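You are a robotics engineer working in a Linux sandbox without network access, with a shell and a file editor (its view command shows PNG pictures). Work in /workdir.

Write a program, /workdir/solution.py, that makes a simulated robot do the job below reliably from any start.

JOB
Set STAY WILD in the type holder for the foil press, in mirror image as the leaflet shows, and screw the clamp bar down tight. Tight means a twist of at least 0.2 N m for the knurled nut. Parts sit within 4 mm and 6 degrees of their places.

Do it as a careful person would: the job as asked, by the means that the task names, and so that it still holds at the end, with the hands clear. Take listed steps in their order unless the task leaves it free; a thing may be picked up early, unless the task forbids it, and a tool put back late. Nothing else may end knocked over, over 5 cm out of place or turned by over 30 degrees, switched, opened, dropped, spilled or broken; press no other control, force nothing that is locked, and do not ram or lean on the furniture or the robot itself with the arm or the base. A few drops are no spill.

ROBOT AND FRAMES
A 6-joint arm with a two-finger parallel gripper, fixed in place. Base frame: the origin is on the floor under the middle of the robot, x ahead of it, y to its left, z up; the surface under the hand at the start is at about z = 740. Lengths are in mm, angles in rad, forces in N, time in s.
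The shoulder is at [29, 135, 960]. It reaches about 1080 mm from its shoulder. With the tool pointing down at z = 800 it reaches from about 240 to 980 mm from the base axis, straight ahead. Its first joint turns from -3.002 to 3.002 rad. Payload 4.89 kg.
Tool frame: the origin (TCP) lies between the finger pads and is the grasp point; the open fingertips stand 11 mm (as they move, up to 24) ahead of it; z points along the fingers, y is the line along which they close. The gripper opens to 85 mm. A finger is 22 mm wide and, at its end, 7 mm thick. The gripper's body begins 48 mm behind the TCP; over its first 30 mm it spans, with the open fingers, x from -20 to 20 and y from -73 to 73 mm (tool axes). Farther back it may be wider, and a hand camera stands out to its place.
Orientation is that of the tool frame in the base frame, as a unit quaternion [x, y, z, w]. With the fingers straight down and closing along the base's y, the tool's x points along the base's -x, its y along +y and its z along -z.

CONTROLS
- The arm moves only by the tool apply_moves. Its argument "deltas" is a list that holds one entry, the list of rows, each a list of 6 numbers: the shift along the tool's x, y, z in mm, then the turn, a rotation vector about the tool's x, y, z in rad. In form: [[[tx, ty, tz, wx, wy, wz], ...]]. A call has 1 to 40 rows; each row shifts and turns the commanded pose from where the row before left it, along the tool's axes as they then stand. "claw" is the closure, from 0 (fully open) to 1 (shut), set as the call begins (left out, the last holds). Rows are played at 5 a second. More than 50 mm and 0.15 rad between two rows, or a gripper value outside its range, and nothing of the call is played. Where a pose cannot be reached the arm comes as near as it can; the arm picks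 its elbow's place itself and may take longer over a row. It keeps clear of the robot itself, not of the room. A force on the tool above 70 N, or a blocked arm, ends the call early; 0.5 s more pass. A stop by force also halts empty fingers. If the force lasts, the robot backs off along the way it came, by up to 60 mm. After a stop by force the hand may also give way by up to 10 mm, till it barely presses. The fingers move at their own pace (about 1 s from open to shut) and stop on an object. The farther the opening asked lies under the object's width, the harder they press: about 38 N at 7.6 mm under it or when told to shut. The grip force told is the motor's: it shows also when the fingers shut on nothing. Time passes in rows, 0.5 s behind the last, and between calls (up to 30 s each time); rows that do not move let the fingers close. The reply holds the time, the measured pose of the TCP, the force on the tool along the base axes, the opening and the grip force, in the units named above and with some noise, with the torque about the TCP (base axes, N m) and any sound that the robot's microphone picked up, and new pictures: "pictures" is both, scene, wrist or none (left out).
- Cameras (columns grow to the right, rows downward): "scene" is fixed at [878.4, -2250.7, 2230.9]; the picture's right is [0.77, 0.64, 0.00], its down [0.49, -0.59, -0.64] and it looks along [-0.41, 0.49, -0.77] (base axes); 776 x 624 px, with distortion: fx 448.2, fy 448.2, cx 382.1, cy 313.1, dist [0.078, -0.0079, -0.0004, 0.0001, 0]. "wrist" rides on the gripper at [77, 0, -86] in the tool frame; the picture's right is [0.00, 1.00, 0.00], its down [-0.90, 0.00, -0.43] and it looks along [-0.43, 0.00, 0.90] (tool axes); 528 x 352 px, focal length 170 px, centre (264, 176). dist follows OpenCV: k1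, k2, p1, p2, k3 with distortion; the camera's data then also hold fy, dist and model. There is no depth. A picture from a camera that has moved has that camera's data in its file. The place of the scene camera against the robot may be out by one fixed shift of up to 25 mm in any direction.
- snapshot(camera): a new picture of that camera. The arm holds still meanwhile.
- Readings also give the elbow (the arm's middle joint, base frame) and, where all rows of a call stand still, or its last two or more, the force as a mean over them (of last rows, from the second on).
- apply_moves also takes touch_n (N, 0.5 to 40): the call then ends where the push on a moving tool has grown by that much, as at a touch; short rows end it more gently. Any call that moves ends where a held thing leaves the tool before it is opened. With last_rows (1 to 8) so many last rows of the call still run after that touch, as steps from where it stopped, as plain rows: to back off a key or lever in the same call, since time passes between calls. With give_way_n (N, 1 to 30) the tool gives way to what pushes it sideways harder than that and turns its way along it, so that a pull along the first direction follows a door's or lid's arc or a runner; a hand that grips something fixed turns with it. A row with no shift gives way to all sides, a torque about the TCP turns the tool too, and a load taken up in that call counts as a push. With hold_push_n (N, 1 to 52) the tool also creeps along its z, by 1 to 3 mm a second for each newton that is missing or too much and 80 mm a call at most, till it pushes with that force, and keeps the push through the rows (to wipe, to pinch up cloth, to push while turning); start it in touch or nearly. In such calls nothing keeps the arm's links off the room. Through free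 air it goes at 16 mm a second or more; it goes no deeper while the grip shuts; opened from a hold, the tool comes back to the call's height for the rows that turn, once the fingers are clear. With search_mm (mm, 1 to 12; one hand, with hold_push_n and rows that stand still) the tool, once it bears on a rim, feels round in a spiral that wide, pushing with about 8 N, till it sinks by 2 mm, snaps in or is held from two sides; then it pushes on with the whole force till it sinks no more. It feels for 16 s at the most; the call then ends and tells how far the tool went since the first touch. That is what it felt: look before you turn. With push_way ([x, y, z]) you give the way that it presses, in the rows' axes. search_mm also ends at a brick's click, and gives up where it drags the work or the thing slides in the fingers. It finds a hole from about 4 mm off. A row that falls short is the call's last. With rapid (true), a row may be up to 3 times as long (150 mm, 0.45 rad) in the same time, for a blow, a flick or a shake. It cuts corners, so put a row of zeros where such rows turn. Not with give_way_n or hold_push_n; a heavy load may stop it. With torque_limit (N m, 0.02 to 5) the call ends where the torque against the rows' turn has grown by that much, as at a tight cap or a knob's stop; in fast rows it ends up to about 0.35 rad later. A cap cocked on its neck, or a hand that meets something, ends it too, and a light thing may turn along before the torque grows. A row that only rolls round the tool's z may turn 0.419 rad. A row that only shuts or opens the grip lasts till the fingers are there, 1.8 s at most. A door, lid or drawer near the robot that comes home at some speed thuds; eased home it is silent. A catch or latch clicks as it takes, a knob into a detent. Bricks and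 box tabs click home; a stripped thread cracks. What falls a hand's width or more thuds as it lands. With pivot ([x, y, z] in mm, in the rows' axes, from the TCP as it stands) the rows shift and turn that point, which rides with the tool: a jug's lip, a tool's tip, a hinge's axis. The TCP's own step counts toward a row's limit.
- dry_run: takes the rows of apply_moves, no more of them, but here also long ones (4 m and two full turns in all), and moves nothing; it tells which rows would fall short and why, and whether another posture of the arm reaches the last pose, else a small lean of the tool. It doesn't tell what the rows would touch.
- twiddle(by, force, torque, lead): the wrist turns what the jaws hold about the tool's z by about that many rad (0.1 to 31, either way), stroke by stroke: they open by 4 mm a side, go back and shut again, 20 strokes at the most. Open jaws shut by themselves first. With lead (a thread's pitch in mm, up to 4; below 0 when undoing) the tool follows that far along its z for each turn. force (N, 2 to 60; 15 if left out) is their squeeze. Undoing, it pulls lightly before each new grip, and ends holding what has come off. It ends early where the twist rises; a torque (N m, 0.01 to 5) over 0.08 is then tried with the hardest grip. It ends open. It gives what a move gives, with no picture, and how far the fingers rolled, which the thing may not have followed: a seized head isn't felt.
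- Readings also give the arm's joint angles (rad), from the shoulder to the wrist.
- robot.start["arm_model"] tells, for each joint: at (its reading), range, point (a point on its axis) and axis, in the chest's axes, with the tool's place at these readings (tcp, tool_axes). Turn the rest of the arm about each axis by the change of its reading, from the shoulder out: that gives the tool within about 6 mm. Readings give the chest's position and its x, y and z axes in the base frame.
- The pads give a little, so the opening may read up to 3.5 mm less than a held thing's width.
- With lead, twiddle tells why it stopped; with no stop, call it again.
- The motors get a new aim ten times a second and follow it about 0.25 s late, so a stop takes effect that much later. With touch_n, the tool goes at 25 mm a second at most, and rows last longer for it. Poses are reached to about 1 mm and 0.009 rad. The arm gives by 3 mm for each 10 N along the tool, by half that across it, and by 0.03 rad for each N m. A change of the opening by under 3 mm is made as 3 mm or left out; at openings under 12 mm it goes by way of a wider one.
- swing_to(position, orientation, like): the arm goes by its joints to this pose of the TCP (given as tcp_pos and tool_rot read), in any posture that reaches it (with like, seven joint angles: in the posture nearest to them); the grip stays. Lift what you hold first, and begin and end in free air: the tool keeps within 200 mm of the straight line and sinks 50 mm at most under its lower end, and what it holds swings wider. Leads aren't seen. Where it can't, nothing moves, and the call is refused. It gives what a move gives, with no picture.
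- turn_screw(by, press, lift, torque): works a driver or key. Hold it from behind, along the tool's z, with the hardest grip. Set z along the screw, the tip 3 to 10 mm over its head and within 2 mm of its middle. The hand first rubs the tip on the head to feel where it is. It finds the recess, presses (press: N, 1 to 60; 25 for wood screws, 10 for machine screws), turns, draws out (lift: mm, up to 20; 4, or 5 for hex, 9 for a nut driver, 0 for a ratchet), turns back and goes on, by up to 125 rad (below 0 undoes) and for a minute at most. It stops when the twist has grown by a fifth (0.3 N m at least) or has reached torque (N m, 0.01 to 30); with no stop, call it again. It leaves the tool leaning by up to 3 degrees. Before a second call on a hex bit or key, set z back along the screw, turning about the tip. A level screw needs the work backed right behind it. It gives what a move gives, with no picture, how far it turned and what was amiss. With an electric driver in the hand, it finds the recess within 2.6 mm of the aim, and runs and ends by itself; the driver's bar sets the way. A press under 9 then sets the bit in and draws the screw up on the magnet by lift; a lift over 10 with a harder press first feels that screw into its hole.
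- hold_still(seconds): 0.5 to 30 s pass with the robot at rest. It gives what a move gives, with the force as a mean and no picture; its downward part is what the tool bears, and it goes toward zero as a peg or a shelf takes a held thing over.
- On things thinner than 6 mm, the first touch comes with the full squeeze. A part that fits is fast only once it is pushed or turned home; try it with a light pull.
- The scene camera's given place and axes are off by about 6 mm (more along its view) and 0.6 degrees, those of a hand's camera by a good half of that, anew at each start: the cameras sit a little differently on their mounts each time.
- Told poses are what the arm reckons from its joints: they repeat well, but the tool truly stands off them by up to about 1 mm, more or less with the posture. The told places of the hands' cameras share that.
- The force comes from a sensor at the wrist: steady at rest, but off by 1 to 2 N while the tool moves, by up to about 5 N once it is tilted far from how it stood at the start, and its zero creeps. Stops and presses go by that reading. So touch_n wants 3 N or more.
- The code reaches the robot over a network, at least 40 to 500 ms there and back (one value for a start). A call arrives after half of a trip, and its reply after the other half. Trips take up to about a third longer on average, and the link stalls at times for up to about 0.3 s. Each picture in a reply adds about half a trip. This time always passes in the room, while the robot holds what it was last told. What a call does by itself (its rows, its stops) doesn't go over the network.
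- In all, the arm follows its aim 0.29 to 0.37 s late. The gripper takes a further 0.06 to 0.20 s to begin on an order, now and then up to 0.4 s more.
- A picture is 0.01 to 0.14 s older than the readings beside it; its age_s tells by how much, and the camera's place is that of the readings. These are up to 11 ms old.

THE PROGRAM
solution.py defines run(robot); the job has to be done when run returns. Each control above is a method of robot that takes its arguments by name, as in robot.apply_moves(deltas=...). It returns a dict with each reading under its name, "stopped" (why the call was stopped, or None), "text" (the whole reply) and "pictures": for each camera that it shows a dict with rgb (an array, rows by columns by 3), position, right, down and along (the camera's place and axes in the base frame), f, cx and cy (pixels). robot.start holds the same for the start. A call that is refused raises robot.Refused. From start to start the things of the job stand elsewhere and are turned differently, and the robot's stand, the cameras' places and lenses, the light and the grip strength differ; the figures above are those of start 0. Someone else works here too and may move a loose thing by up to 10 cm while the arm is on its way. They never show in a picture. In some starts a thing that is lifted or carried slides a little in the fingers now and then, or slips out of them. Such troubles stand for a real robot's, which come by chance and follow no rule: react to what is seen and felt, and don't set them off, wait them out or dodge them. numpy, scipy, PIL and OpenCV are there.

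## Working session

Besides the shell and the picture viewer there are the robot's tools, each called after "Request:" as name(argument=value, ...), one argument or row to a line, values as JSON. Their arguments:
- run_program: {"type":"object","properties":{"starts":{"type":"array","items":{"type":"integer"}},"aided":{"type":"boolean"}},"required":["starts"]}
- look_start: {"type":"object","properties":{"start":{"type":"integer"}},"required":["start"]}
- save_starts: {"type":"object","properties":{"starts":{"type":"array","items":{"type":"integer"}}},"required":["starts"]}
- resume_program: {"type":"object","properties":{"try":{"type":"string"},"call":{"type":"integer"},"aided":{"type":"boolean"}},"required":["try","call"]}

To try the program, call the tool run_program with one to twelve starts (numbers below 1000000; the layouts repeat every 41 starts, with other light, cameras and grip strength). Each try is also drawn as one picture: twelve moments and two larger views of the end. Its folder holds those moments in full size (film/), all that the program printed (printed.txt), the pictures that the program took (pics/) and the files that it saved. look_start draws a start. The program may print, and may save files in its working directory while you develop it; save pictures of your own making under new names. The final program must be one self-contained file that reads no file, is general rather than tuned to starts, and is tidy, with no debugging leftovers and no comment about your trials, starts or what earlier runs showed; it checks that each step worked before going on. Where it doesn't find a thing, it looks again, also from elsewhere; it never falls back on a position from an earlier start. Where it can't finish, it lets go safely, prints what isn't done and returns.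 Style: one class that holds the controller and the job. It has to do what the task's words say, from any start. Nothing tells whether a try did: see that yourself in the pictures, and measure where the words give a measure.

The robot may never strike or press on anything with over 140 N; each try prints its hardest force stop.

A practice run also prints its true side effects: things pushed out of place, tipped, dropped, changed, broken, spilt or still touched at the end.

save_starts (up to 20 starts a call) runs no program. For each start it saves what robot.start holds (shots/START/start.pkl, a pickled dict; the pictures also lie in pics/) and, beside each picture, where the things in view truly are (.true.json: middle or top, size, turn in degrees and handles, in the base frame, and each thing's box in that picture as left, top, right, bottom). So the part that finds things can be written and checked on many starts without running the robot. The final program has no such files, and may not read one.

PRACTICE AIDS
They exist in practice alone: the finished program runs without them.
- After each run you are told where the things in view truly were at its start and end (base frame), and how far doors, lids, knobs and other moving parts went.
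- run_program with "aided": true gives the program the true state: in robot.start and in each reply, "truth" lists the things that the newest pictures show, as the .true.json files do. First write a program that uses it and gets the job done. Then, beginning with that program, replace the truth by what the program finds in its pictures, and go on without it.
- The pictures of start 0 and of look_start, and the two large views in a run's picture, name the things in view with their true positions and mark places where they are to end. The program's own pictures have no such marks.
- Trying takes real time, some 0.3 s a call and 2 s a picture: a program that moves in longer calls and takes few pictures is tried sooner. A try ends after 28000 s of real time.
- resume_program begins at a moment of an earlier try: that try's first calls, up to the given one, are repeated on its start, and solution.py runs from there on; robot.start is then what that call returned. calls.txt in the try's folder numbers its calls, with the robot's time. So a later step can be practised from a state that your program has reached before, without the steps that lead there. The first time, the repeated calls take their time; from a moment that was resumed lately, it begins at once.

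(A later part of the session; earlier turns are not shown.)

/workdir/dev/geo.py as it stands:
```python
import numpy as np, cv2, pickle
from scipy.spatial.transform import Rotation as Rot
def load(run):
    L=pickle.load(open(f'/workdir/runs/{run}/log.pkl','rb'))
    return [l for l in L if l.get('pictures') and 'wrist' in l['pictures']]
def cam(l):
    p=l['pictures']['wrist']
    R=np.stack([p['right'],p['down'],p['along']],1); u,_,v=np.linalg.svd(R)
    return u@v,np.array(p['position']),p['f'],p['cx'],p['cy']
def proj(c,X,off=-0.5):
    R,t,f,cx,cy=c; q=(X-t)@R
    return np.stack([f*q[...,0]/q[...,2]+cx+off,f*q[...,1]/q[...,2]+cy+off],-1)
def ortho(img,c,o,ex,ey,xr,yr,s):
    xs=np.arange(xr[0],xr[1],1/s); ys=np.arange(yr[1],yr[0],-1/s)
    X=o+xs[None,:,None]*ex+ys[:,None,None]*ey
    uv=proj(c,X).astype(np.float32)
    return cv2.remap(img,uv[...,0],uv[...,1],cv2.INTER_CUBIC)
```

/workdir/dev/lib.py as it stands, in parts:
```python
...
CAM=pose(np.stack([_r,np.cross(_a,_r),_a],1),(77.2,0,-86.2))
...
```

Request:
run_program(
  starts=[1,3,6,9,11,16],
  aided=true,
)

```text
start 1: the program ran to its end; ended at 38 s after 13 calls; force stops 0; side effects: none; picture: runs/007_start1/film.png
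truly, at the start (base frame, mm): type holder middle [544.0, 544.0, 761.0], turned -124.0 degrees; letter t type block middle [784.0, 226.0, 760.0], turned -139.0 degrees; letter a type block middle [703.0, 415.0, 760.0], turned -32.0 degrees; letter y type block middle [253.0, 817.0, 760.0], turned 69.0 degrees; star type block middle [316.0, 773.0, 760.0], turned 140.0 degrees; letter w type block middle [195.0, 776.0, 760.0], turned 147.0 degrees; letter i type block middle [724.0, 295.0, 760.0], turned -117.0 degrees; letter l type block middle [507.0, 737.0, 756.0], turned 100.0 degrees; letter d type block middle [302.0, 647.0, 758.0], turned -27.0 degrees; clamp bar middle [815.0, 371.0, 760.0], turned -57.0 degrees
truly, at the end (base frame, mm): type holder middle [544.0, 544.0, 761.0], turned -124.0 degrees; letter s type block middle [453.0, 857.0, 752.0], turned -122.0 degrees; letter t type block middle [784.0, 226.0, 760.0], turned -139.0 degrees; letter a type block middle [703.0, 415.0, 760.0], turned -32.0 degrees; letter y type block middle [253.0, 817.0, 760.0], turned 69.0 degrees; star type block middle [316.0, 773.0, 760.0], turned 140.0 degrees; letter w type block middle [195.0, 776.0, 760.0], turned 147.0 degrees; letter i type block middle [724.0, 295.0, 760.0], turned -117.0 degrees; letter d type block middle [302.0, 647.0, 758.0], turned -27.0 degrees; clamp bar middle [815.0, 371.0, 760.0], turned -57.0 degrees; small yellow t-shirt middle [98.0, 958.0, 775.0], its own corners (two of the hem, then the upper outer ends) [[48.0, 898.0, 745.0], [92.0, 956.0, 745.0], [205.0, 922.0, 745.0], [6.0, 973.0, 745.0]], the middle of its top edge [175.0, 1001.0, 749.0], 21% lying open; type board middle [335.0, 768.0, 744.0], turned -45.0 degrees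; shirt tote middle [182.0, 1023.0, 770.0], turned -45.0 degrees; small green t-shirt middle [250.0, 1102.0, 776.0], its own corners (two of the hem, then the upper outer ends) [[243.0, 1084.0, 765.0], [262.0, 1094.0, 745.0], [221.0, 1158.0, 745.0], [341.0, 1045.0, 752.0]], the middle of its top edge [296.0, 1144.0, 745.0], 20% lying open
 go [  31.2  546.5 1078.4] err [-0.1  0.   0. ] rot [0. 0. 0.] F [0.0, 0.1, -0.1] w 85.0 t 1.1 None
high go [  78.4  635.9 1095.6] err [-0.02 -0.17  0.09] rot [0.0009 0.002  0.0023] F [-0.7, -0.2, -0.5] w 85.0 t 5.4 None
high go [ 294.8  591.2 1095.6] err [-0.77  0.28 -0.03] rot [-0.0029 -0.0037 -0.0047] F [-0.3, 0.2, -0.1] w 85.0 t 8.3 None
high go [ 482.8  475.3 1095.6] err [ 0.04 -0.15 -0.13] rot [-0.0007  0.0014 -0.0015] F [-0.3, -0.2, -0.4] w 85.0 t 11.2 None
high go [ 619.9  302.  1095.6] err [ 0.93  0.05 -0.77] rot [ 0.0001  0.0039 -0.0002] F [-1.3, 0.3, 0.5] w 85.0 t 14.1 None
high go [ 689.4   92.3 1095.6] err [ 0.43  0.72 -0.75] rot [ 0.001  -0.0012  0.0063] F [-0.7, 0.5, 0.4] w 85.0 t 17.0 None
low go [811.5  83.5 955.6] err [-0.1  -0.49 -1.03] rot [ 0.0016 -0.007  -0.0046] F [-1.3, -0.2, 0.0] w 85.0 t 19.9 None
low go [769.  262.8 955.6] err [-0.94  0.66  0.43] rot [-0.0002  0.0015  0.0005] F [-0.2, -0.7, -0.2] w 85.0 t 22.8 None
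low go [684.3 426.5 955.6] err [-0.19 -0.9   0.03] rot [ 0.0009  0.0026 -0.0003] F [0.2, -0.6, -0.1] w 85.0 t 25.7 None
low go [562.6 564.9 955.6] err [-0.15 -0.07 -0.91] rot [-0.0067 -0.0039  0.003 ] F [0.5, -0.2, -0.4] w 85.0 t 28.6 None
low go [411.  669.7 955.6] err [0.38 0.53 0.29] rot [0.0095 0.0024 0.0026] F [0.1, -0.2, 0.0] w 85.0 t 31.5 None
low go [238.6 734.7 955.6] err [ 0.46  0.2  -1.07] rot [-0.0022 -0.0013 -0.0052] F [0.6, -0.6, 0.1] w 85.0 t 34.4 None
low go [ 55.5 756.1 955.6] err [ 0.2  -0.29 -0.49] rot [-0.0008  0.0018 -0.0011] F [0.0, -0.1, -0.5] w 85.0 t 37.3 None

start 3: the program ran to its end; ended at 35 s after 13 calls; force stops 0; side effects: none; picture: runs/007_start3/film.png
truly, at the start (base frame, mm): type holder middle [491.0, 583.0, 761.0], turned -149.0 degrees; letter s type block middle [347.0, 909.0, 749.0], turned 66.0 degrees; letter t type block middle [704.0, 311.0, 760.0], turned 166.0 degrees; letter a type block middle [609.0, 454.0, 760.0], turned -64.0 degrees; letter y type block middle [190.0, 796.0, 760.0], turned 32.0 degrees; star type block middle [183.0, 874.0, 760.0], turned 67.0 degrees; letter w type block middle [270.0, 822.0, 760.0], turned -92.0 degrees; letter i type block middle [648.0, 489.0, 760.0], turned 74.0 degrees; letter l type block middle [351.0, 954.0, 752.0], turned -71.0 degrees; letter d type block middle [278.0, 716.0, 760.0], turned -49.0 degrees; clamp bar middle [766.0, 443.0, 760.0], turned -60.0 degrees; knurled nut middle [625.0, 405.0, 758.0], turned -152.0 degrees; knurled nut middle [776.0, 331.0, 758.0], turned 131.0 degrees; clamp bar board middle [704.0, 406.0, 748.0], turned -60.0 degrees
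truly, at the end (base frame, mm): type holder middle [491.0, 583.0, 761.0], turned -149.0 degrees; letter s type block middle [347.0, 909.0, 749.0], turned 66.0 degrees; letter t type block middle [704.0, 311.0, 760.0], turned 166.0 degrees; letter a type block middle [609.0, 454.0, 760.0], turned -64.0 degrees; letter y type block middle [190.0, 796.0, 760.0], turned 32.0 degrees; star type block middle [183.0, 874.0, 760.0], turned 67.0 degrees; letter w type block middle [270.0, 822.0, 760.0], turned -92.0 degrees; letter i type block middle [648.0, 489.0, 760.0], turned 74.0 degrees; letter l type block middle [351.0, 954.0, 752.0], turned -71.0 degrees; letter d type block middle [278.0, 716.0, 760.0], turned -49.0 degrees; clamp bar middle [766.0, 443.0, 760.0], turned -60.0 degrees; knurled nut middle [625.0, 405.0, 758.0], turned -152.0 degrees; knurled nut middle [776.0, 331.0, 758.0], turned 131.0 degrees; clamp bar board middle [704.0, 406.0, 748.0], turned -60.0 degrees
 go [ 590.   179.6 1061.6] err [0. 0. 0.] rot [0. 0. 0.] F [-0.1, 0.1, 0.0] w 85.3 t 1.0 None
high go [ 678.5  148.8 1095.6] err [-0.31  0.27 -0.05] rot [-0.003   0.0034  0.0002] F [-0.7, -0.2, 0.1] w 85.3 t 3.5 None
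high go [ 590.3  351.3 1095.6] err [0.79 0.16 1.12] rot [ 0.0039 -0.     -0.0021] F [-0.6, -0.9, 0.0] w 85.3 t 6.3 None
high go [ 438.2  511.5 1095.6] err [-0.48 -0.13  0.41] rot [-0.0004 -0.0038 -0.003 ] F [-0.7, -0.2, -0.2] w 85.3 t 9.2 None
high go [ 240.4  610.  1095.6] err [-0.79 -0.5  -0.02] rot [-0.0006  0.0039  0.0056] F [-0.4, -0.3, -0.4] w 85.3 t 12.0 None
high go [  20.9  634.9 1095.6] err [-0.23  0.57  0.35] rot [ 0.0037 -0.0039  0.0012] F [-0.9, -0.3, -0.5] w 85.3 t 14.9 None
low go [-12.8 752.6 955.6] err [ 0.77  0.17 -0.22] rot [-0.0021  0.0057  0.0026] F [-1.1, -0.5, -0.1] w 85.3 t 17.7 None
low go [171.4 747.9 955.6] err [-1.39  0.13 -0.08] rot [-0.0064 -0.0011 -0.0045] F [-1.3, -0.2, 0.0] w 85.3 t 20.6 None
low go [349.  698.7 955.6] err [ 0.45  0.36 -0.55] rot [ 0.0039 -0.0053 -0.0024] F [-1.3, -0.1, -0.2] w 85.3 t 23.4 None
low go [509.5 608.  955.6] err [ 0.47 -0.37 -0.14] rot [-0.001   0.0025 -0.0002] F [-1.0, -0.2, 0.0] w 85.3 t 26.3 None
low go [643.2 481.2 955.6] err [ 0.94 -0.44 -0.57] rot [ 0.0009 -0.0011  0.001 ] F [-1.2, 0.0, 0.0] w 85.3 t 29.1 None
low go [742.3 325.8 955.6] err [ 0.12  0.21 -0.57] rot [ 0.0006  0.0015 -0.0015] F [-0.5, -0.2, -0.1] w 85.3 t 32.0 None
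low go [800.9 151.1 955.6] err [0.51 0.02 0.05] rot [-0.0004 -0.0021  0.0033] F [-0.4, 0.0, 0.3] w 85.3 t 34.9 None

start 6: the program ran to its end; ended at 31 s after 13 calls; force stops 0; side effects: none; picture: runs/007_start6/film.png
truly, at the start (base frame, mm): type holder middle [565.0, 608.0, 761.0], turned 69.0 degrees; letter s type block middle [386.0, 897.0, 760.0], turned 39.0 degrees; letter t type block middle [729.0, 345.0, 760.0], turned -23.0 degrees; letter a type block middle [803.0, 299.0, 760.0], turned 60.0 degrees; letter y type block middle [354.0, 639.0, 751.0], turned -86.0 degrees; star type block middle [380.0, 758.0, 760.0], turned -76.0 degrees; letter w type block middle [214.0, 799.0, 756.0], turned -120.0 degrees; letter i type block middle [730.0, 446.0, 760.0], turned -7.0 degrees; letter l type block middle [464.0, 906.0, 752.0], turned -94.0 degrees; letter d type block middle [253.0, 870.0, 758.0], turned -99.0 degrees; clamp bar middle [851.0, 427.0, 760.0], turned -45.0 degrees; knurled nut middle [766.0, 419.0, 758.0], turned -45.0 degrees; knurled nut middle [858.0, 281.0, 758.0], turned -145.0 degrees; clamp bar board middle [800.0, 376.0, 748.0], turned -45.0 degrees
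truly, at the end (base frame, mm): type holder middle [565.0, 608.0, 761.0], turned 69.0 degrees; letter s type block middle [386.0, 897.0, 760.0], turned 39.0 degrees; letter t type block middle [729.0, 345.0, 760.0], turned -23.0 degrees; letter a type block middle [803.0, 299.0, 760.0], turned 60.0 degrees; letter y type block middle [354.0, 639.0, 751.0], turned -86.0 degrees; star type block middle [380.0, 758.0, 760.0], turned -76.0 degrees; letter w type block middle [214.0, 799.0, 756.0], turned -120.0 degrees; letter i type block middle [730.0, 446.0, 760.0], turned -7.0 degrees; letter l type block middle [464.0, 906.0, 752.0], turned -94.0 degrees; letter d type block middle [253.0, 870.0, 758.0], turned -99.0 degrees; clamp bar middle [851.0, 427.0, 760.0], turned -45.0 degrees; knurled nut middle [766.0, 419.0, 758.0], turned -45.0 degrees; knurled nut middle [858.0, 281.0, 758.0], turned -145.0 degrees; clamp bar board middle [800.0, 376.0, 748.0], turned -45.0 degrees
 go [ 550.  107. 1060.] err [0.2 0.1 0.1] rot [0. 0. 0.] F [-0.1, -0.1, -0.4] w 85.1 t 1.1 None
high go [ 685.9  113.6 1095.6] err [ 0.04 -0.51  0.18] rot [0.0006 0.0025 0.004 ] F [-0.4, 0.1, 0.6] w 85.1 t 3.3 None
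high go [ 609.3  320.8 1095.6] err [ 0.36  0.99 -0.01] rot [ 0.0029 -0.0005 -0.0043] F [-0.2, -0.4, 0.1] w 85.1 t 5.8 None
high go [ 466.4  489.3 1095.6] err [-0.13 -0.07 -0.5 ] rot [ 0.0031 -0.0012  0.0032] F [-0.3, -0.2, 0.2] w 85.1 t 8.3 None
high go [ 274.6  598.8 1095.6] err [ 0.88 -0.13 -1.28] rot [-0.0043 -0.0028 -0.0052] F [-0.2, 0.2, 0.3] w 85.1 t 10.8 None
high go [  56.8  636.1 1095.6] err [-0.45  0.41  0.2 ] rot [ 0.0012 -0.0026  0.0049] F [-0.1, 0.3, 0.0] w 85.1 t 13.3 None
low go [ 29.8 755.5 955.6] err [0.64 0.25 0.02] rot [-0.0038  0.006  -0.0009] F [-0.7, -0.2, 0.4] w 85.1 t 15.8 None
low go [213.5 740.4 955.6] err [-0.42 -0.37 -0.84] rot [ 0.0006 -0.0081 -0.0002] F [-0.7, 0.3, 0.1] w 85.1 t 18.2 None
low go [388.1 681.3 955.6] err [-0.29  0.06 -0.15] rot [ 0.0029  0.0033 -0.0035] F [-1.2, 0.5, 0.1] w 85.1 t 20.8 None
low go [543.1 581.7 955.6] err [ 0.27 -0.21 -0.09] rot [ 0.0005 -0.0003  0.0035] F [-0.7, 0.6, 0.4] w 85.1 t 23.3 None
low go [669.5 447.5 955.6] err [-0.47  0.49  0.2 ] rot [-0.0016 -0.0037 -0.0023] F [-0.6, 0.5, 0.3] w 85.1 t 25.8 None
low go [759.6 286.8 955.6] err [-0.25 -0.12 -0.47] rot [-0.0021  0.0023  0.002 ] F [-0.6, 0.9, 0.4] w 85.1 t 28.3 None
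low go [808.2 109.  955.6] err [-0.7  -0.46 -0.67] rot [ 0.0046  0.0053 -0.0092] F [-0.4, 0.7, 0.7] w 85.1 t 30.8 None

start 9: the program ran to its end; ended at 34 s after 13 calls; force stops 0; side effects: none; picture: runs/007_start9/film.png
truly, at the start (base frame, mm): type holder middle [676.0, 521.0, 761.0], turned -97.0 degrees; letter s type block middle [411.0, 841.0, 760.0], turned -157.0 degrees; letter t type block middle [892.0, 192.0, 760.0], turned 149.0 degrees; letter a type block middle [770.0, 300.0, 760.0], turned -45.0 degrees; letter y type block middle [574.0, 619.0, 751.0], turned -115.0 degrees; star type block middle [347.0, 696.0, 760.0], turned -17.0 degrees; letter w type block middle [473.0, 606.0, 760.0], turned -115.0 degrees; letter i type block middle [819.0, 275.0, 760.0], turned 39.0 degrees; letter l type block middle [611.0, 703.0, 748.0], turned -23.0 degrees; letter d type block middle [289.0, 727.0, 760.0], turned -171.0 degrees; clamp bar middle [924.0, 338.0, 760.0], turned -41.0 degrees; knurled nut middle [828.0, 351.0, 758.0], turned -1.0 degrees; knurled nut middle [943.0, 225.0, 758.0], turned -135.0 degrees; clamp bar board middle [876.0, 284.0, 748.0], turned -41.0 degrees
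truly, at the end (base frame, mm): type holder middle [676.0, 521.0, 761.0], turned -97.0 degrees; letter s type block middle [411.0, 841.0, 760.0], turned -157.0 degrees; letter t type block middle [892.0, 192.0, 760.0], turned 149.0 degrees; letter a type block middle [770.0, 300.0, 760.0], turned -45.0 degrees; letter y type block middle [574.0, 619.0, 751.0], turned -115.0 degrees; star type block middle [347.0, 696.0, 760.0], turned -17.0 degrees; letter w type block middle [473.0, 606.0, 760.0], turned -115.0 degrees; letter i type block middle [819.0, 275.0, 760.0], turned 39.0 degrees; letter l type block middle [611.0, 703.0, 748.0], turned -23.0 degrees; letter d type block middle [289.0, 727.0, 760.0], turned -171.0 degrees; clamp bar middle [924.0, 338.0, 760.0], turned -41.0 degrees; knurled nut middle [828.0, 351.0, 758.0], turned -1.0 degrees; knurled nut middle [943.0, 225.0, 758.0], turned -135.0 degrees; clamp bar board middle [876.0, 284.0, 748.0], turned -41.0 degrees
 go [ 568.8  290.3 1060. ] err [ 0.4 -0.1  0.6] rot [0. 0. 0.] F [-0.3, 0.3, -0.4] w 85.1 t 0.9 None
high go [ 696.1    2.5 1095.6] err [-0.59 -0.19  0.03] rot [ 0.0022  0.0033 -0.0024] F [0.4, 0.4, -0.2] w 85.1 t 4.1 None
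high go [ 656.9  219.9 1095.6] err [-0.72  0.3  -0.25] rot [ 0.0015 -0.0065  0.0043] F [0.4, 0.4, -0.4] w 85.1 t 6.8 None
high go [ 545.7  410.8 1095.6] err [ 0.91 -0.31 -1.18] rot [-0.001  -0.0045 -0.0019] F [0.8, 0.0, 0.1] w 85.1 t 9.4 None
high go [ 375.9  552.1 1095.6] err [-0.69  0.3   0.15] rot [-0.0009  0.0082  0.0022] F [0.6, 0.3, -0.3] w 85.1 t 12.1 None
high go [ 168.   626.9 1095.6] err [ 0.49  0.23 -0.25] rot [-0.001  -0.0003  0.0036] F [0.0, -0.3, -0.8] w 85.1 t 14.8 None
low go [162.3 749.2 955.6] err [-0.81  0.28 -1.16] rot [-0.0037  0.     -0.0069] F [-0.3, 0.1, -0.8] w 85.1 t 17.5 None
low go [340.5 702.2 955.6] err [ 1.46 -0.22  0.12] rot [ 0.0005 -0.0014 -0.0016] F [-0.2, 0.0, 0.1] w 85.1 t 20.1 None
low go [502.  613.5 955.6] err [ 0.01 -0.27 -0.44] rot [ 0.0001 -0.0002  0.0029] F [-0.5, -0.2, -0.7] w 85.1 t 22.8 None
low go [637.3 488.3 955.6] err [ 0.13 -0.06 -0.36] rot [-0.0037 -0.0013  0.0029] F [0.1, 0.6, -0.5] w 85.1 t 25.6 None
low go [738.3 334.1 955.6] err [ 0.14  0.57 -0.57] rot [ 0.0055 -0.0061 -0.0051] F [-0.1, -0.2, 0.3] w 85.1 t 28.3 None
low go [799.  160.1 955.6] err [ 0.13  0.24 -0.05] rot [ 0.0038  0.0065 -0.0011] F [0.2, 0.1, -0.2] w 85.1 t 31.0 None
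low go [815.8 -23.4 955.6] err [ 0.62 -0.78  0.23] rot [-0.0074 -0.0026  0.0042] F [-0.1, 0.2, -0.1] w 85.1 t 33.7 None

start 11: the program ran to its end; ended at 32 s after 13 calls; force stops 0; side effects: none; picture: runs/007_start11/film.png
truly, at the start (base frame, mm): type holder middle [402.0, 540.0, 761.0], turned -74.0 degrees; letter s type block middle [326.0, 793.0, 757.0], turned -94.0 degrees; letter t type block middle [650.0, 255.0, 760.0], turned -168.0 degrees; letter a type block middle [519.0, 364.0, 760.0], turned -49.0 degrees; letter y type block middle [293.0, 709.0, 760.0], turned 93.0 degrees; star type block middle [86.0, 820.0, 760.0], turned -111.0 degrees; letter w type block middle [67.0, 746.0, 758.0], turned 143.0 degrees; letter i type block middle [573.0, 422.0, 760.0], turned -29.0 degrees; letter l type block middle [267.0, 905.0, 752.0], turned -179.0 degrees; letter d type block middle [208.0, 635.0, 760.0], turned 88.0 degrees; clamp bar middle [675.0, 392.0, 760.0], turned -45.0 degrees; knurled nut middle [589.0, 384.0, 758.0], turned -45.0 degrees; knurled nut middle [586.0, 284.0, 758.0], turned 45.0 degrees; clamp bar board middle [624.0, 341.0, 748.0], turned -45.0 degrees; foil type leaflet middle [564.0, 755.0, 873.0], turned -40.0 degrees
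truly, at the end (base frame, mm): type holder middle [402.0, 540.0, 761.0], turned -74.0 degrees; letter s type block middle [326.0, 793.0, 757.0], turned -94.0 degrees; letter t type block middle [650.0, 255.0, 760.0], turned -168.0 degrees; letter a type block middle [519.0, 364.0, 760.0], turned -49.0 degrees; letter y type block middle [293.0, 709.0, 760.0], turned 93.0 degrees; star type block middle [86.0, 820.0, 760.0], turned -111.0 degrees; letter w type block middle [67.0, 746.0, 758.0], turned 143.0 degrees; letter i type block middle [573.0, 422.0, 760.0], turned -29.0 degrees; letter l type block middle [267.0, 905.0, 752.0], turned -179.0 degrees; letter d type block middle [208.0, 635.0, 760.0], turned 88.0 degrees; clamp bar middle [675.0, 392.0, 760.0], turned -45.0 degrees; knurled nut middle [589.0, 384.0, 758.0], turned -45.0 degrees; knurled nut middle [586.0, 284.0, 758.0], turned 45.0 degrees; clamp bar board middle [624.0, 341.0, 748.0], turned -45.0 degrees
 go [ 481.3  408.4 1060. ] err [ 0.  -0.1 -0.3] rot [0. 0. 0.] F [-0.2, 0.3, 0.1] w 85.2 t 0.9 None
high go [ 666.2  192.9 1095.6] err [-0.69 -0.35  0.36] rot [ 0.0047 -0.0008  0.002 ] F [-0.5, -0.3, 0.4] w 85.2 t 3.8 None
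high go [ 563.6  388.6 1095.6] err [ 0.61  0.58 -0.59] rot [-0.0044  0.0009 -0.003 ] F [-0.3, -0.6, 0.6] w 85.2 t 6.4 None
high go [ 400.4  537.4 1095.6] err [-0.02 -0.37 -0.63] rot [-0.0025 -0.0033  0.0008] F [-0.1, -0.4, 0.9] w 85.2 t 9.0 None
high go [ 196.   621.4 1095.6] err [-0.31  0.13  0.68] rot [0.001  0.0031 0.0044] F [-0.3, -0.5, 1.0] w 85.2 t 11.6 None
high go [ -24.7  630.5 1095.6] err [1.64 0.2  0.18] rot [-0.002  -0.0016 -0.0031] F [0.3, -0.3, 1.1] w 85.2 t 14.2 None
low go [-66.8 745.4 955.6] err [ 0.52  0.34 -0.67] rot [ 0.0059 -0.0014  0.0022] F [-0.3, -0.3, 0.9] w 85.2 t 16.8 None
low go [117.3 754.  955.6] err [-1.3  -0.46  1.34] rot [-0.0049  0.0076  0.0003] F [-0.1, -0.4, 0.6] w 85.2 t 19.4 None
low go [298.  717.7 955.6] err [-0.42  0.33 -0.33] rot [-0.0017 -0.0054 -0.0052] F [-0.3, -0.7, 0.7] w 85.2 t 22.0 None
low go [464.6 638.8 955.6] err [ 0.94  0.   -0.57] rot [-0.0019 -0.0004 -0.0011] F [-0.8, -0.3, 0.7] w 85.2 t 24.6 None
low go [607.1 521.9 955.6] err [-0.09  0.1  -1.03] rot [ 0.0038  0.0031 -0.0007] F [-0.8, -0.1, 0.8] w 85.2 t 27.1 None
low go [717.1 374.1 955.6] err [ 0.54 -0.58 -0.16] rot [-0.0002  0.0011  0.0022] F [-0.4, -0.2, 0.9] w 85.2 t 29.8 None
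low go [788.1 204.  955.6] err [ 0.49  0.25 -0.25] rot [-0.0018 -0.0032 -0.0015] F [-0.3, -0.2, 0.6] w 85.2 t 32.4 None

start 16: the program ran to its end; ended at 35 s after 13 calls; force stops 0; side effects: none; picture: runs/007_start16/film.png
truly, at the start (base frame, mm): type holder middle [468.0, 517.0, 761.0], turned 98.0 degrees; letter s type block middle [398.0, 713.0, 758.0], turned 85.0 degrees; letter t type block middle [658.0, 219.0, 760.0], turned -144.0 degrees; letter a type block middle [570.0, 341.0, 760.0], turned -58.0 degrees; letter y type block middle [157.0, 711.0, 760.0], turned 5.0 degrees; star type block middle [318.0, 638.0, 760.0], turned -64.0 degrees; letter w type block middle [186.0, 803.0, 760.0], turned 54.0 degrees; letter i type block middle [611.0, 284.0, 760.0], turned -51.0 degrees; letter l type block middle [365.0, 782.0, 748.0], turned -67.0 degrees; letter d type block middle [220.0, 584.0, 756.0], turned 138.0 degrees; clamp bar middle [728.0, 344.0, 760.0], turned -54.0 degrees; knurled nut middle [698.0, 182.0, 758.0], turned 20.0 degrees; knurled nut middle [744.0, 250.0, 758.0], turned -35.0 degrees; type board middle [243.0, 729.0, 744.0], turned -49.0 degrees; small yellow t-shirt middle [-8.0, 922.0, 775.0], its own corners (two of the hem, then the upper outer ends) [[-58.0, 862.0, 745.0], [-14.0, 921.0, 745.0], [99.0, 887.0, 745.0], [-100.0, 937.0, 745.0]], the middle of its top edge [69.0, 965.0, 749.0], 21% lying open
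truly, at the end (base frame, mm): type holder middle [468.0, 517.0, 761.0], turned 98.0 degrees; letter s type block middle [398.0, 713.0, 758.0], turned 85.0 degrees; letter t type block middle [658.0, 219.0, 760.0], turned -144.0 degrees; letter a type block middle [570.0, 341.0, 760.0], turned -58.0 degrees; letter y type block middle [157.0, 711.0, 760.0], turned 5.0 degrees; star type block middle [318.0, 638.0, 760.0], turned -64.0 degrees; letter w type block middle [186.0, 803.0, 760.0], turned 54.0 degrees; letter i type block middle [611.0, 284.0, 760.0], turned -51.0 degrees; letter l type block middle [365.0, 782.0, 748.0], turned -67.0 degrees; letter d type block middle [220.0, 584.0, 756.0], turned 138.0 degrees; clamp bar middle [728.0, 344.0, 760.0], turned -54.0 degrees; knurled nut middle [698.0, 182.0, 758.0], turned 20.0 degrees; knurled nut middle [744.0, 250.0, 758.0], turned -35.0 degrees; small yellow t-shirt middle [-8.0, 922.0, 775.0], its own corners (two of the hem, then the upper outer ends) [[-58.0, 862.0, 745.0], [-14.0, 921.0, 745.0], [99.0, 887.0, 745.0], [-100.0, 937.0, 745.0]], the middle of its top edge [69.0, 965.0, 749.0], 21% lying open; type board middle [243.0, 729.0, 744.0], turned -49.0 degrees; shirt tote middle [75.0, 988.0, 770.0], turned -45.0 degrees
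 go [  18.   595.6 1060. ] err [-0.2  0.1 -0.1] rot [0. 0. 0.] F [-0.1, 0.4, -1.1] w 85.1 t 1.5 None
high go [  40.9  635.8 1095.6] err [0.33 0.01 0.31] rot [-0.0001 -0.001   0.003 ] F [0.8, -0.7, -0.1] w 85.1 t 5.9 None
high go [ 259.5  604.  1095.6] err [-1.4   0.64 -0.49] rot [ 0.0019 -0.0004 -0.0073] F [0.2, -0.3, 0.0] w 85.1 t 8.5 None
high go [ 454.1  499.4 1095.6] err [ 0.81 -0.19  0.39] rot [-0.005  -0.0002  0.0067] F [0.4, 0.2, -0.1] w 85.1 t 11.2 None
high go [ 601.1  334.5 1095.6] err [-0.99 -0.18 -0.08] rot [ 0.0016  0.0005 -0.004 ] F [0.0, 0.2, -0.4] w 85.1 t 13.8 None
high go [ 682.9  129.2 1095.6] err [-0.19  0.38 -0.69] rot [ 0.0017 -0.0037 -0.0016] F [0.1, 0.6, -0.6] w 85.1 t 16.4 None
low go [805.3 127.7 955.6] err [ 1.28 -0.38  0.37] rot [0.0011 0.0006 0.0001] F [0.3, -0.3, -0.4] w 85.1 t 19.1 None
low go [752.2 304.2 955.6] err [-0.46 -0.34 -0.42] rot [0.0013 0.0024 0.004 ] F [0.3, -0.6, -0.7] w 85.1 t 21.7 None
low go [658.1 462.6 955.6] err [ 0.06  0.82 -0.76] rot [-0.0018  0.0014  0.0017] F [1.1, -0.4, -0.2] w 85.1 t 24.3 None
low go [528.4 593.6 955.6] err [ 1.01 -0.34  0.13] rot [ 0.0023  0.0016 -0.0006] F [1.5, -0.7, 0.4] w 85.1 t 26.9 None
low go [370.9 689.2 955.6] err [ 0.41  0.1  -0.54] rot [ 0.0017 -0.0042 -0.0018] F [1.5, -0.7, -0.1] w 85.1 t 29.6 None
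low go [194.9 744.  955.6] err [ 0.23  0.57 -0.7 ] rot [-0.0041  0.0013 -0.002 ] F [1.4, -0.9, 0.3] w 85.1 t 32.2 None
low go [ 10.9 754.5 955.6] err [ 0.51 -0.34  0.16] rot [ 0.0042 -0.0039  0.0017] F [1.5, -0.2, 0.6] w 85.1 t 34.8 None
```

```bash
cd /workdir/dev; python3 -c "
from geo import *
rows=[]
for s in (1,3,6,11):
    L=load(f'007_start{s}')
    lo=[l for l in L if l['tag']=='low']
    lo.sort(key=lambda l:l['joint angles'][0])
    rows.append(np.hstack([lo[i]['pictures']['wrist']['rgb'] for i in (1,3,5)]))
cv2.imwrite('m.png',np.vstack(rows)[:,:,::-1])
seen={}
for s in (1,3,6,9,11,16):
  for l in load(f'007_start{s}'):
    for t in l['truth']:
        if t['name'] in('shirt tote','foil type leaflet','type board','clamp bar board'): seen[s,t['name']]=(t['centre'],t['size'],t['yaw'],t['foot_top_z'])
for k in seen: print(k,seen[k])
"
```

```text
(1, 'type board') ([335.0, 768.0, 744.0], [260.0, 200.0, 8.0], -45.0, [740.0, 748.0])
(1, 'foil type leaflet') ([717.0, 725.0, 873.0], [420.0, 193.0, 265.0], -45.0, [740.0, 1005.0])
(1, 'clamp bar board') ([755.0, 332.0, 748.0], [260.0, 200.0, 16.0], -57.0, [740.0, 756.0])
(1, 'shirt tote') ([182.0, 1023.0, 770.0], [250.0, 460.0, 60.0], -45.0, [740.0, 800.0])
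(3, 'clamp bar board') ([704.0, 406.0, 748.0], [260.0, 200.0, 16.0], -60.0, [740.0, 756.0])
(3, 'type board') ([279.0, 793.0, 744.0], [260.0, 200.0, 8.0], -54.0, [740.0, 748.0])
(3, 'shirt tote') ([111.0, 1094.0, 770.0], [250.0, 460.0, 60.0], -45.0, [740.0, 800.0])
(3, 'foil type leaflet') ([678.0, 792.0, 873.0], [420.0, 193.0, 265.0], -43.0, [740.0, 1005.0])
(6, 'clamp bar board') ([800.0, 376.0, 748.0], [260.0, 200.0, 16.0], -45.0, [740.0, 756.0])
(6, 'type board') ([376.0, 801.0, 744.0], [260.0, 200.0, 8.0], -45.0, [740.0, 748.0])
(6, 'shirt tote') ([217.0, 1059.0, 770.0], [250.0, 460.0, 60.0], -45.0, [740.0, 800.0])
(6, 'foil type leaflet') ([746.0, 795.0, 873.0], [420.0, 193.0, 265.0], -41.0, [740.0, 1005.0])
(9, 'clamp bar board') ([876.0, 284.0, 748.0], [260.0, 200.0, 16.0], -41.0, [740.0, 756.0])
(9, 'type board') ([437.0, 710.0, 744.0], [260.0, 200.0, 8.0], -47.0, [740.0, 748.0])
(9, 'shirt tote') ([288.0, 988.0, 770.0], [250.0, 460.0, 60.0], -45.0, [740.0, 800.0])
(9, 'foil type leaflet') ([835.0, 698.0, 873.0], [420.0, 193.0, 265.0], -45.0, [740.0, 1005.0])
(11, 'clamp bar board') ([624.0, 341.0, 748.0], [260.0, 200.0, 16.0], -45.0, [740.0, 756.0])
(11, 'foil type leaflet') ([564.0, 755.0, 873.0], [420.0, 193.0, 265.0], -40.0, [740.0, 1005.0])
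(11, 'type board') ([199.0, 765.0, 744.0], [260.0, 200.0, 8.0], -45.0, [740.0, 748.0])
(11, 'shirt tote') ([40.0, 1023.0, 770.0], [250.0, 460.0, 60.0], -45.0, [740.0, 800.0])
(16, 'type board') ([243.0, 729.0, 744.0], [260.0, 200.0, 8.0], -49.0, [740.0, 748.0])
(16, 'foil type leaflet') ([655.0, 669.0, 873.0], [420.0, 193.0, 265.0], -45.0, [740.0, 1005.0])
(16, 'clamp bar board') ([670.0, 302.0, 748.0], [260.0, 200.0, 16.0], -54.0, [740.0, 756.0])
(16, 'shirt tote') ([75.0, 988.0, 770.0], [250.0, 460.0, 60.0], -45.0, [740.0, 800.0])
```

View /workdir/dev/m.png

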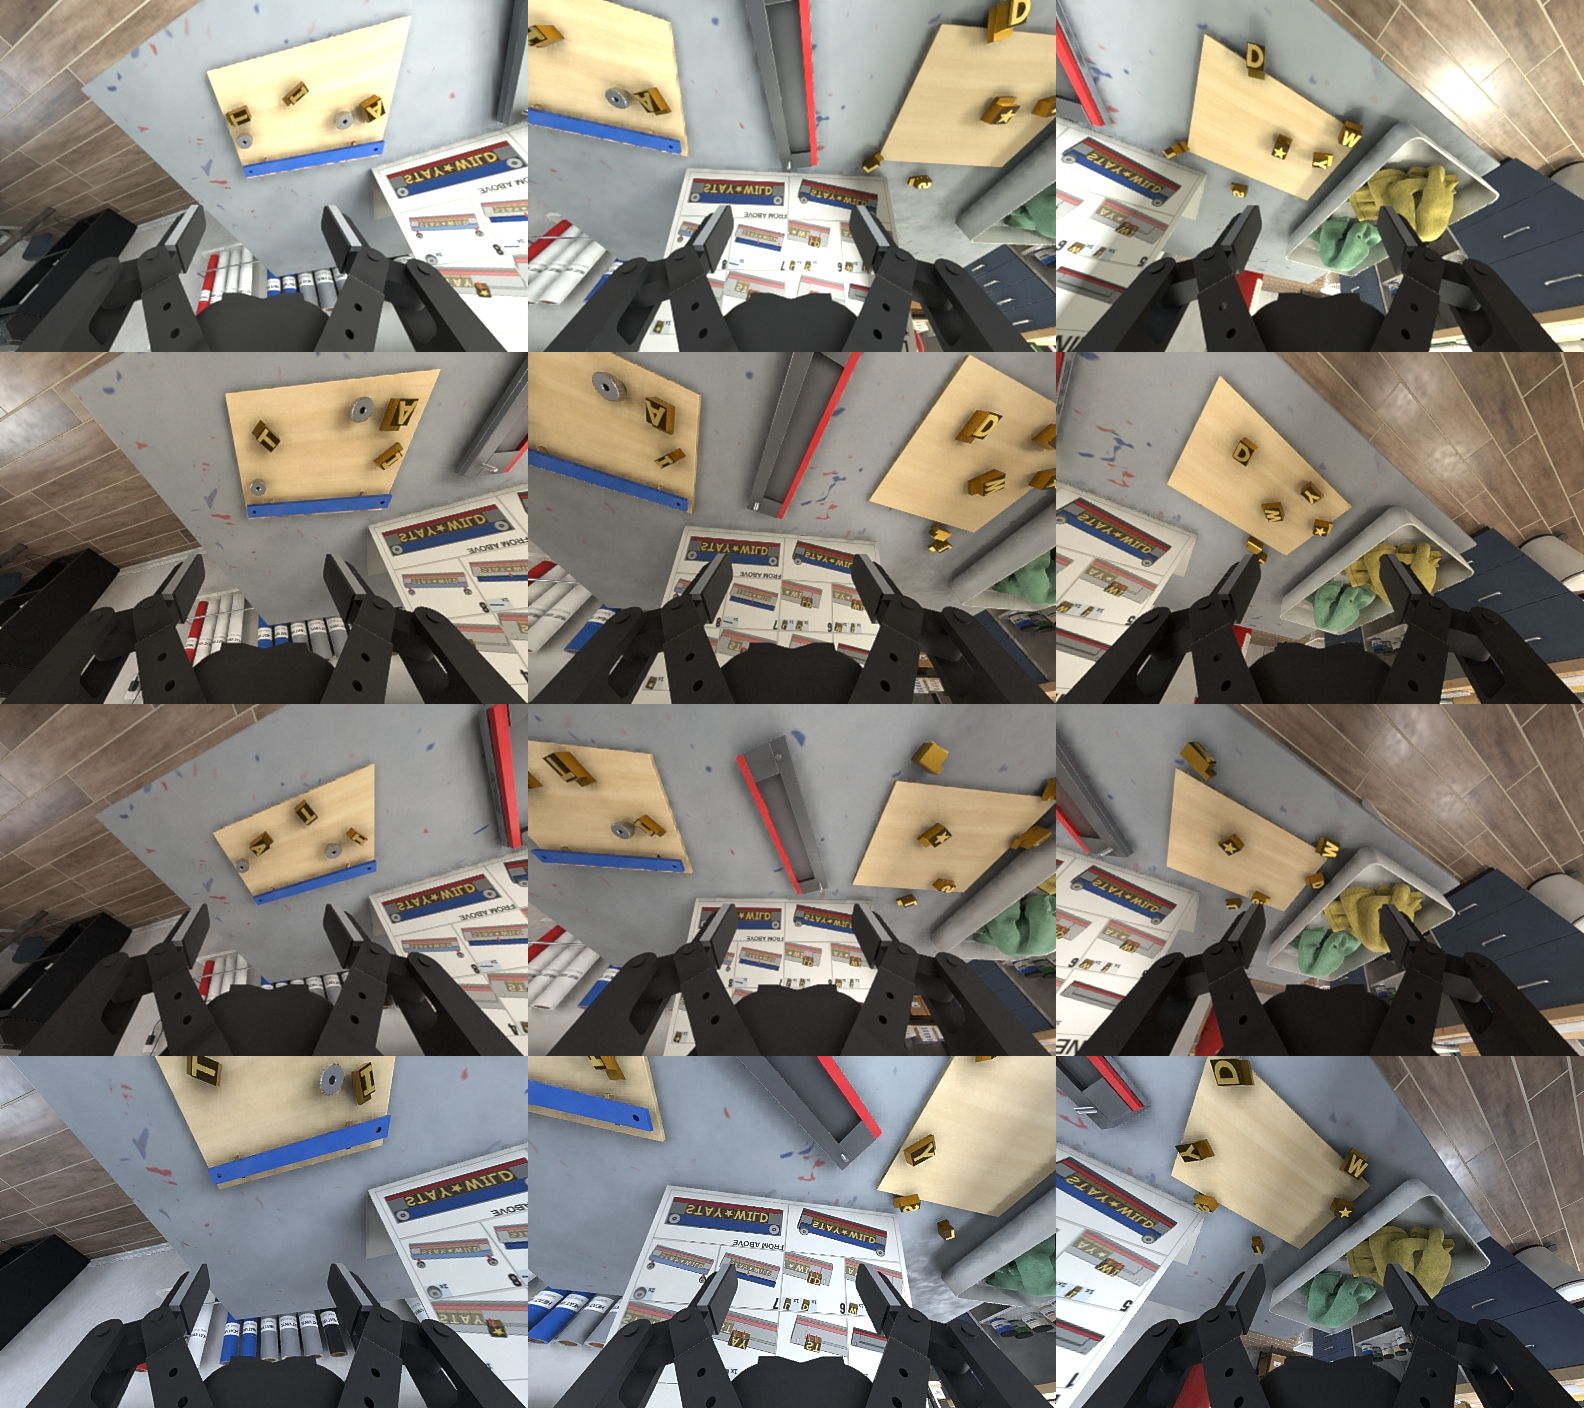

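```bash
cd /workdir/dev
cat > hand.py <<'EOF'
from lib import *
def tip_ahead(w): return 24-57.15+np.sqrt(57.15**2-(w/2-6.2)**2)
def hand_solids(w):
    h,t,k=w/2,tip_ahead(w),w/85
    def prism(half,pts): return np.array([(x,y,z) for x in (-half,half) for y,z in pts],float)
    one=[prism(11,[(h,t),(h+7,t),(h+7,t-38),(h,t-38)]),
         prism(8,[(h+7,t-3),(h+12,t-5),(h+14,t-38),(h+7,t-38)]),
         prism(14,[(h+1,t-38),(h+22,t-35),(h+29,t-42),(h+29,t-50),(h+1,t-50)]),
         prism(20,[(h+1,t-44),(h+28,t-46),(63+8*k,-62-20*k),(55,-88),(8,-88),(4,-60)])]
    return one+[s*[1,-1,1] for s in one]+[prism(20,[(-25,-47),(25,-47),(42,-85),(-42,-85)])]
def hand_mask(w,shape=(352,528),f=169.7):
    m=np.zeros(shape,np.uint8)
    for s in hand_solids(w):
        q=(s-CAM[:3,3])@CAM[:3,:3]; q[:,2]=np.maximum(q[:,2],8)
        uv=q[:,:2]/q[:,2:]*f+[263.5,175.5]
        cv2.fillConvexPoly(m,cv2.convexHull(uv.astype(np.int32)),1)
    return m
if __name__=='__main__':
    import geo
    L=[l for l in geo.load('006_start8')][8:]
    out=[]
    for l in (L[0],L[3],L[5],L[7]):
        im=(255*(l['pictures']['wrist']['rgb']/255.)**.6).astype(np.uint8); m=hand_mask(l['grip_width'])
        im=cv2.resize(im,None,fx=1.7,fy=1.7); m=cv2.resize(m,None,fx=1.7,fy=1.7)
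        im[cv2.morphologyEx(m,cv2.MORPH_GRADIENT,np.ones((2,2)))>0]=(0,255,0); out.append(im[220:])
    cv2.imwrite('m.png',np.vstack([np.hstack(out[:2]),np.hstack(out[2:])])[:,:,::-1])
EOF
python3 hand.py
cat > t1.py <<'EOF'
from geo import *; from hand import hand_mask
import warnings; warnings.simplefilter('ignore')
rows=[]
for s in (1,6,11):
    L=[l for l in load(f'007_start{s}') if l['tag']]
    ex=np.array([-.7071,.7071,0])*-1; ey=np.array([.7071,.7071,0]); st=[]
    for l in L:
        im=l['pictures']['wrist']['rgb'].astype(np.float32)
        ok=1-cv2.dilate(hand_mask(85),np.ones((25,25)))
        c=cam(l); o=np.array([500,570,760.])
        xs=np.arange(-650,600,1/.72); ys=np.arange(400,-250,-1/.72)
        X=o+xs[None,:,None]*ex+ys[:,None,None]*ey; q=(X-c[1])
        uv=proj(c,X).astype(np.float32)
        a=cv2.remap(np.dstack([im,ok]),uv[...,0],uv[...,1],cv2.INTER_LINEAR)
        good=(a[...,3]>.99)&(q@c[0][:,2]>10)&(np.hypot(q[...,0],q[...,1])<1.5*-q[...,2])
        st.append(np.where(good[...,None],a[...,:3],np.nan))
    st=np.array(st); med=np.nanmedian(st,0)
    wb=np.nanmedian(np.log(med[200:330,350:560]+4).reshape(-1,3),0); print(np.exp(wb))
    y=np.log(st+4)-wb; y=y[...,:2].mean(-1)-y[...,2]
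    b=np.nanquantile(y,0.3,axis=0)
    rows.append(np.hstack([np.nan_to_num(med).astype(np.uint8)[...,::-1],cv2.applyColorMap(np.clip(np.nan_to_num(b)*170,0,255).astype(np.uint8),cv2.COLORMAP_TURBO)]))
cv2.imwrite('m1.png',np.vstack(rows))
EOF
python3 t1.py
```

```text
[183.24997 181.5684  166.125  ]
[159.37502 154.49417 148.44948]
[145.05124 156.18947 168.58345]
```

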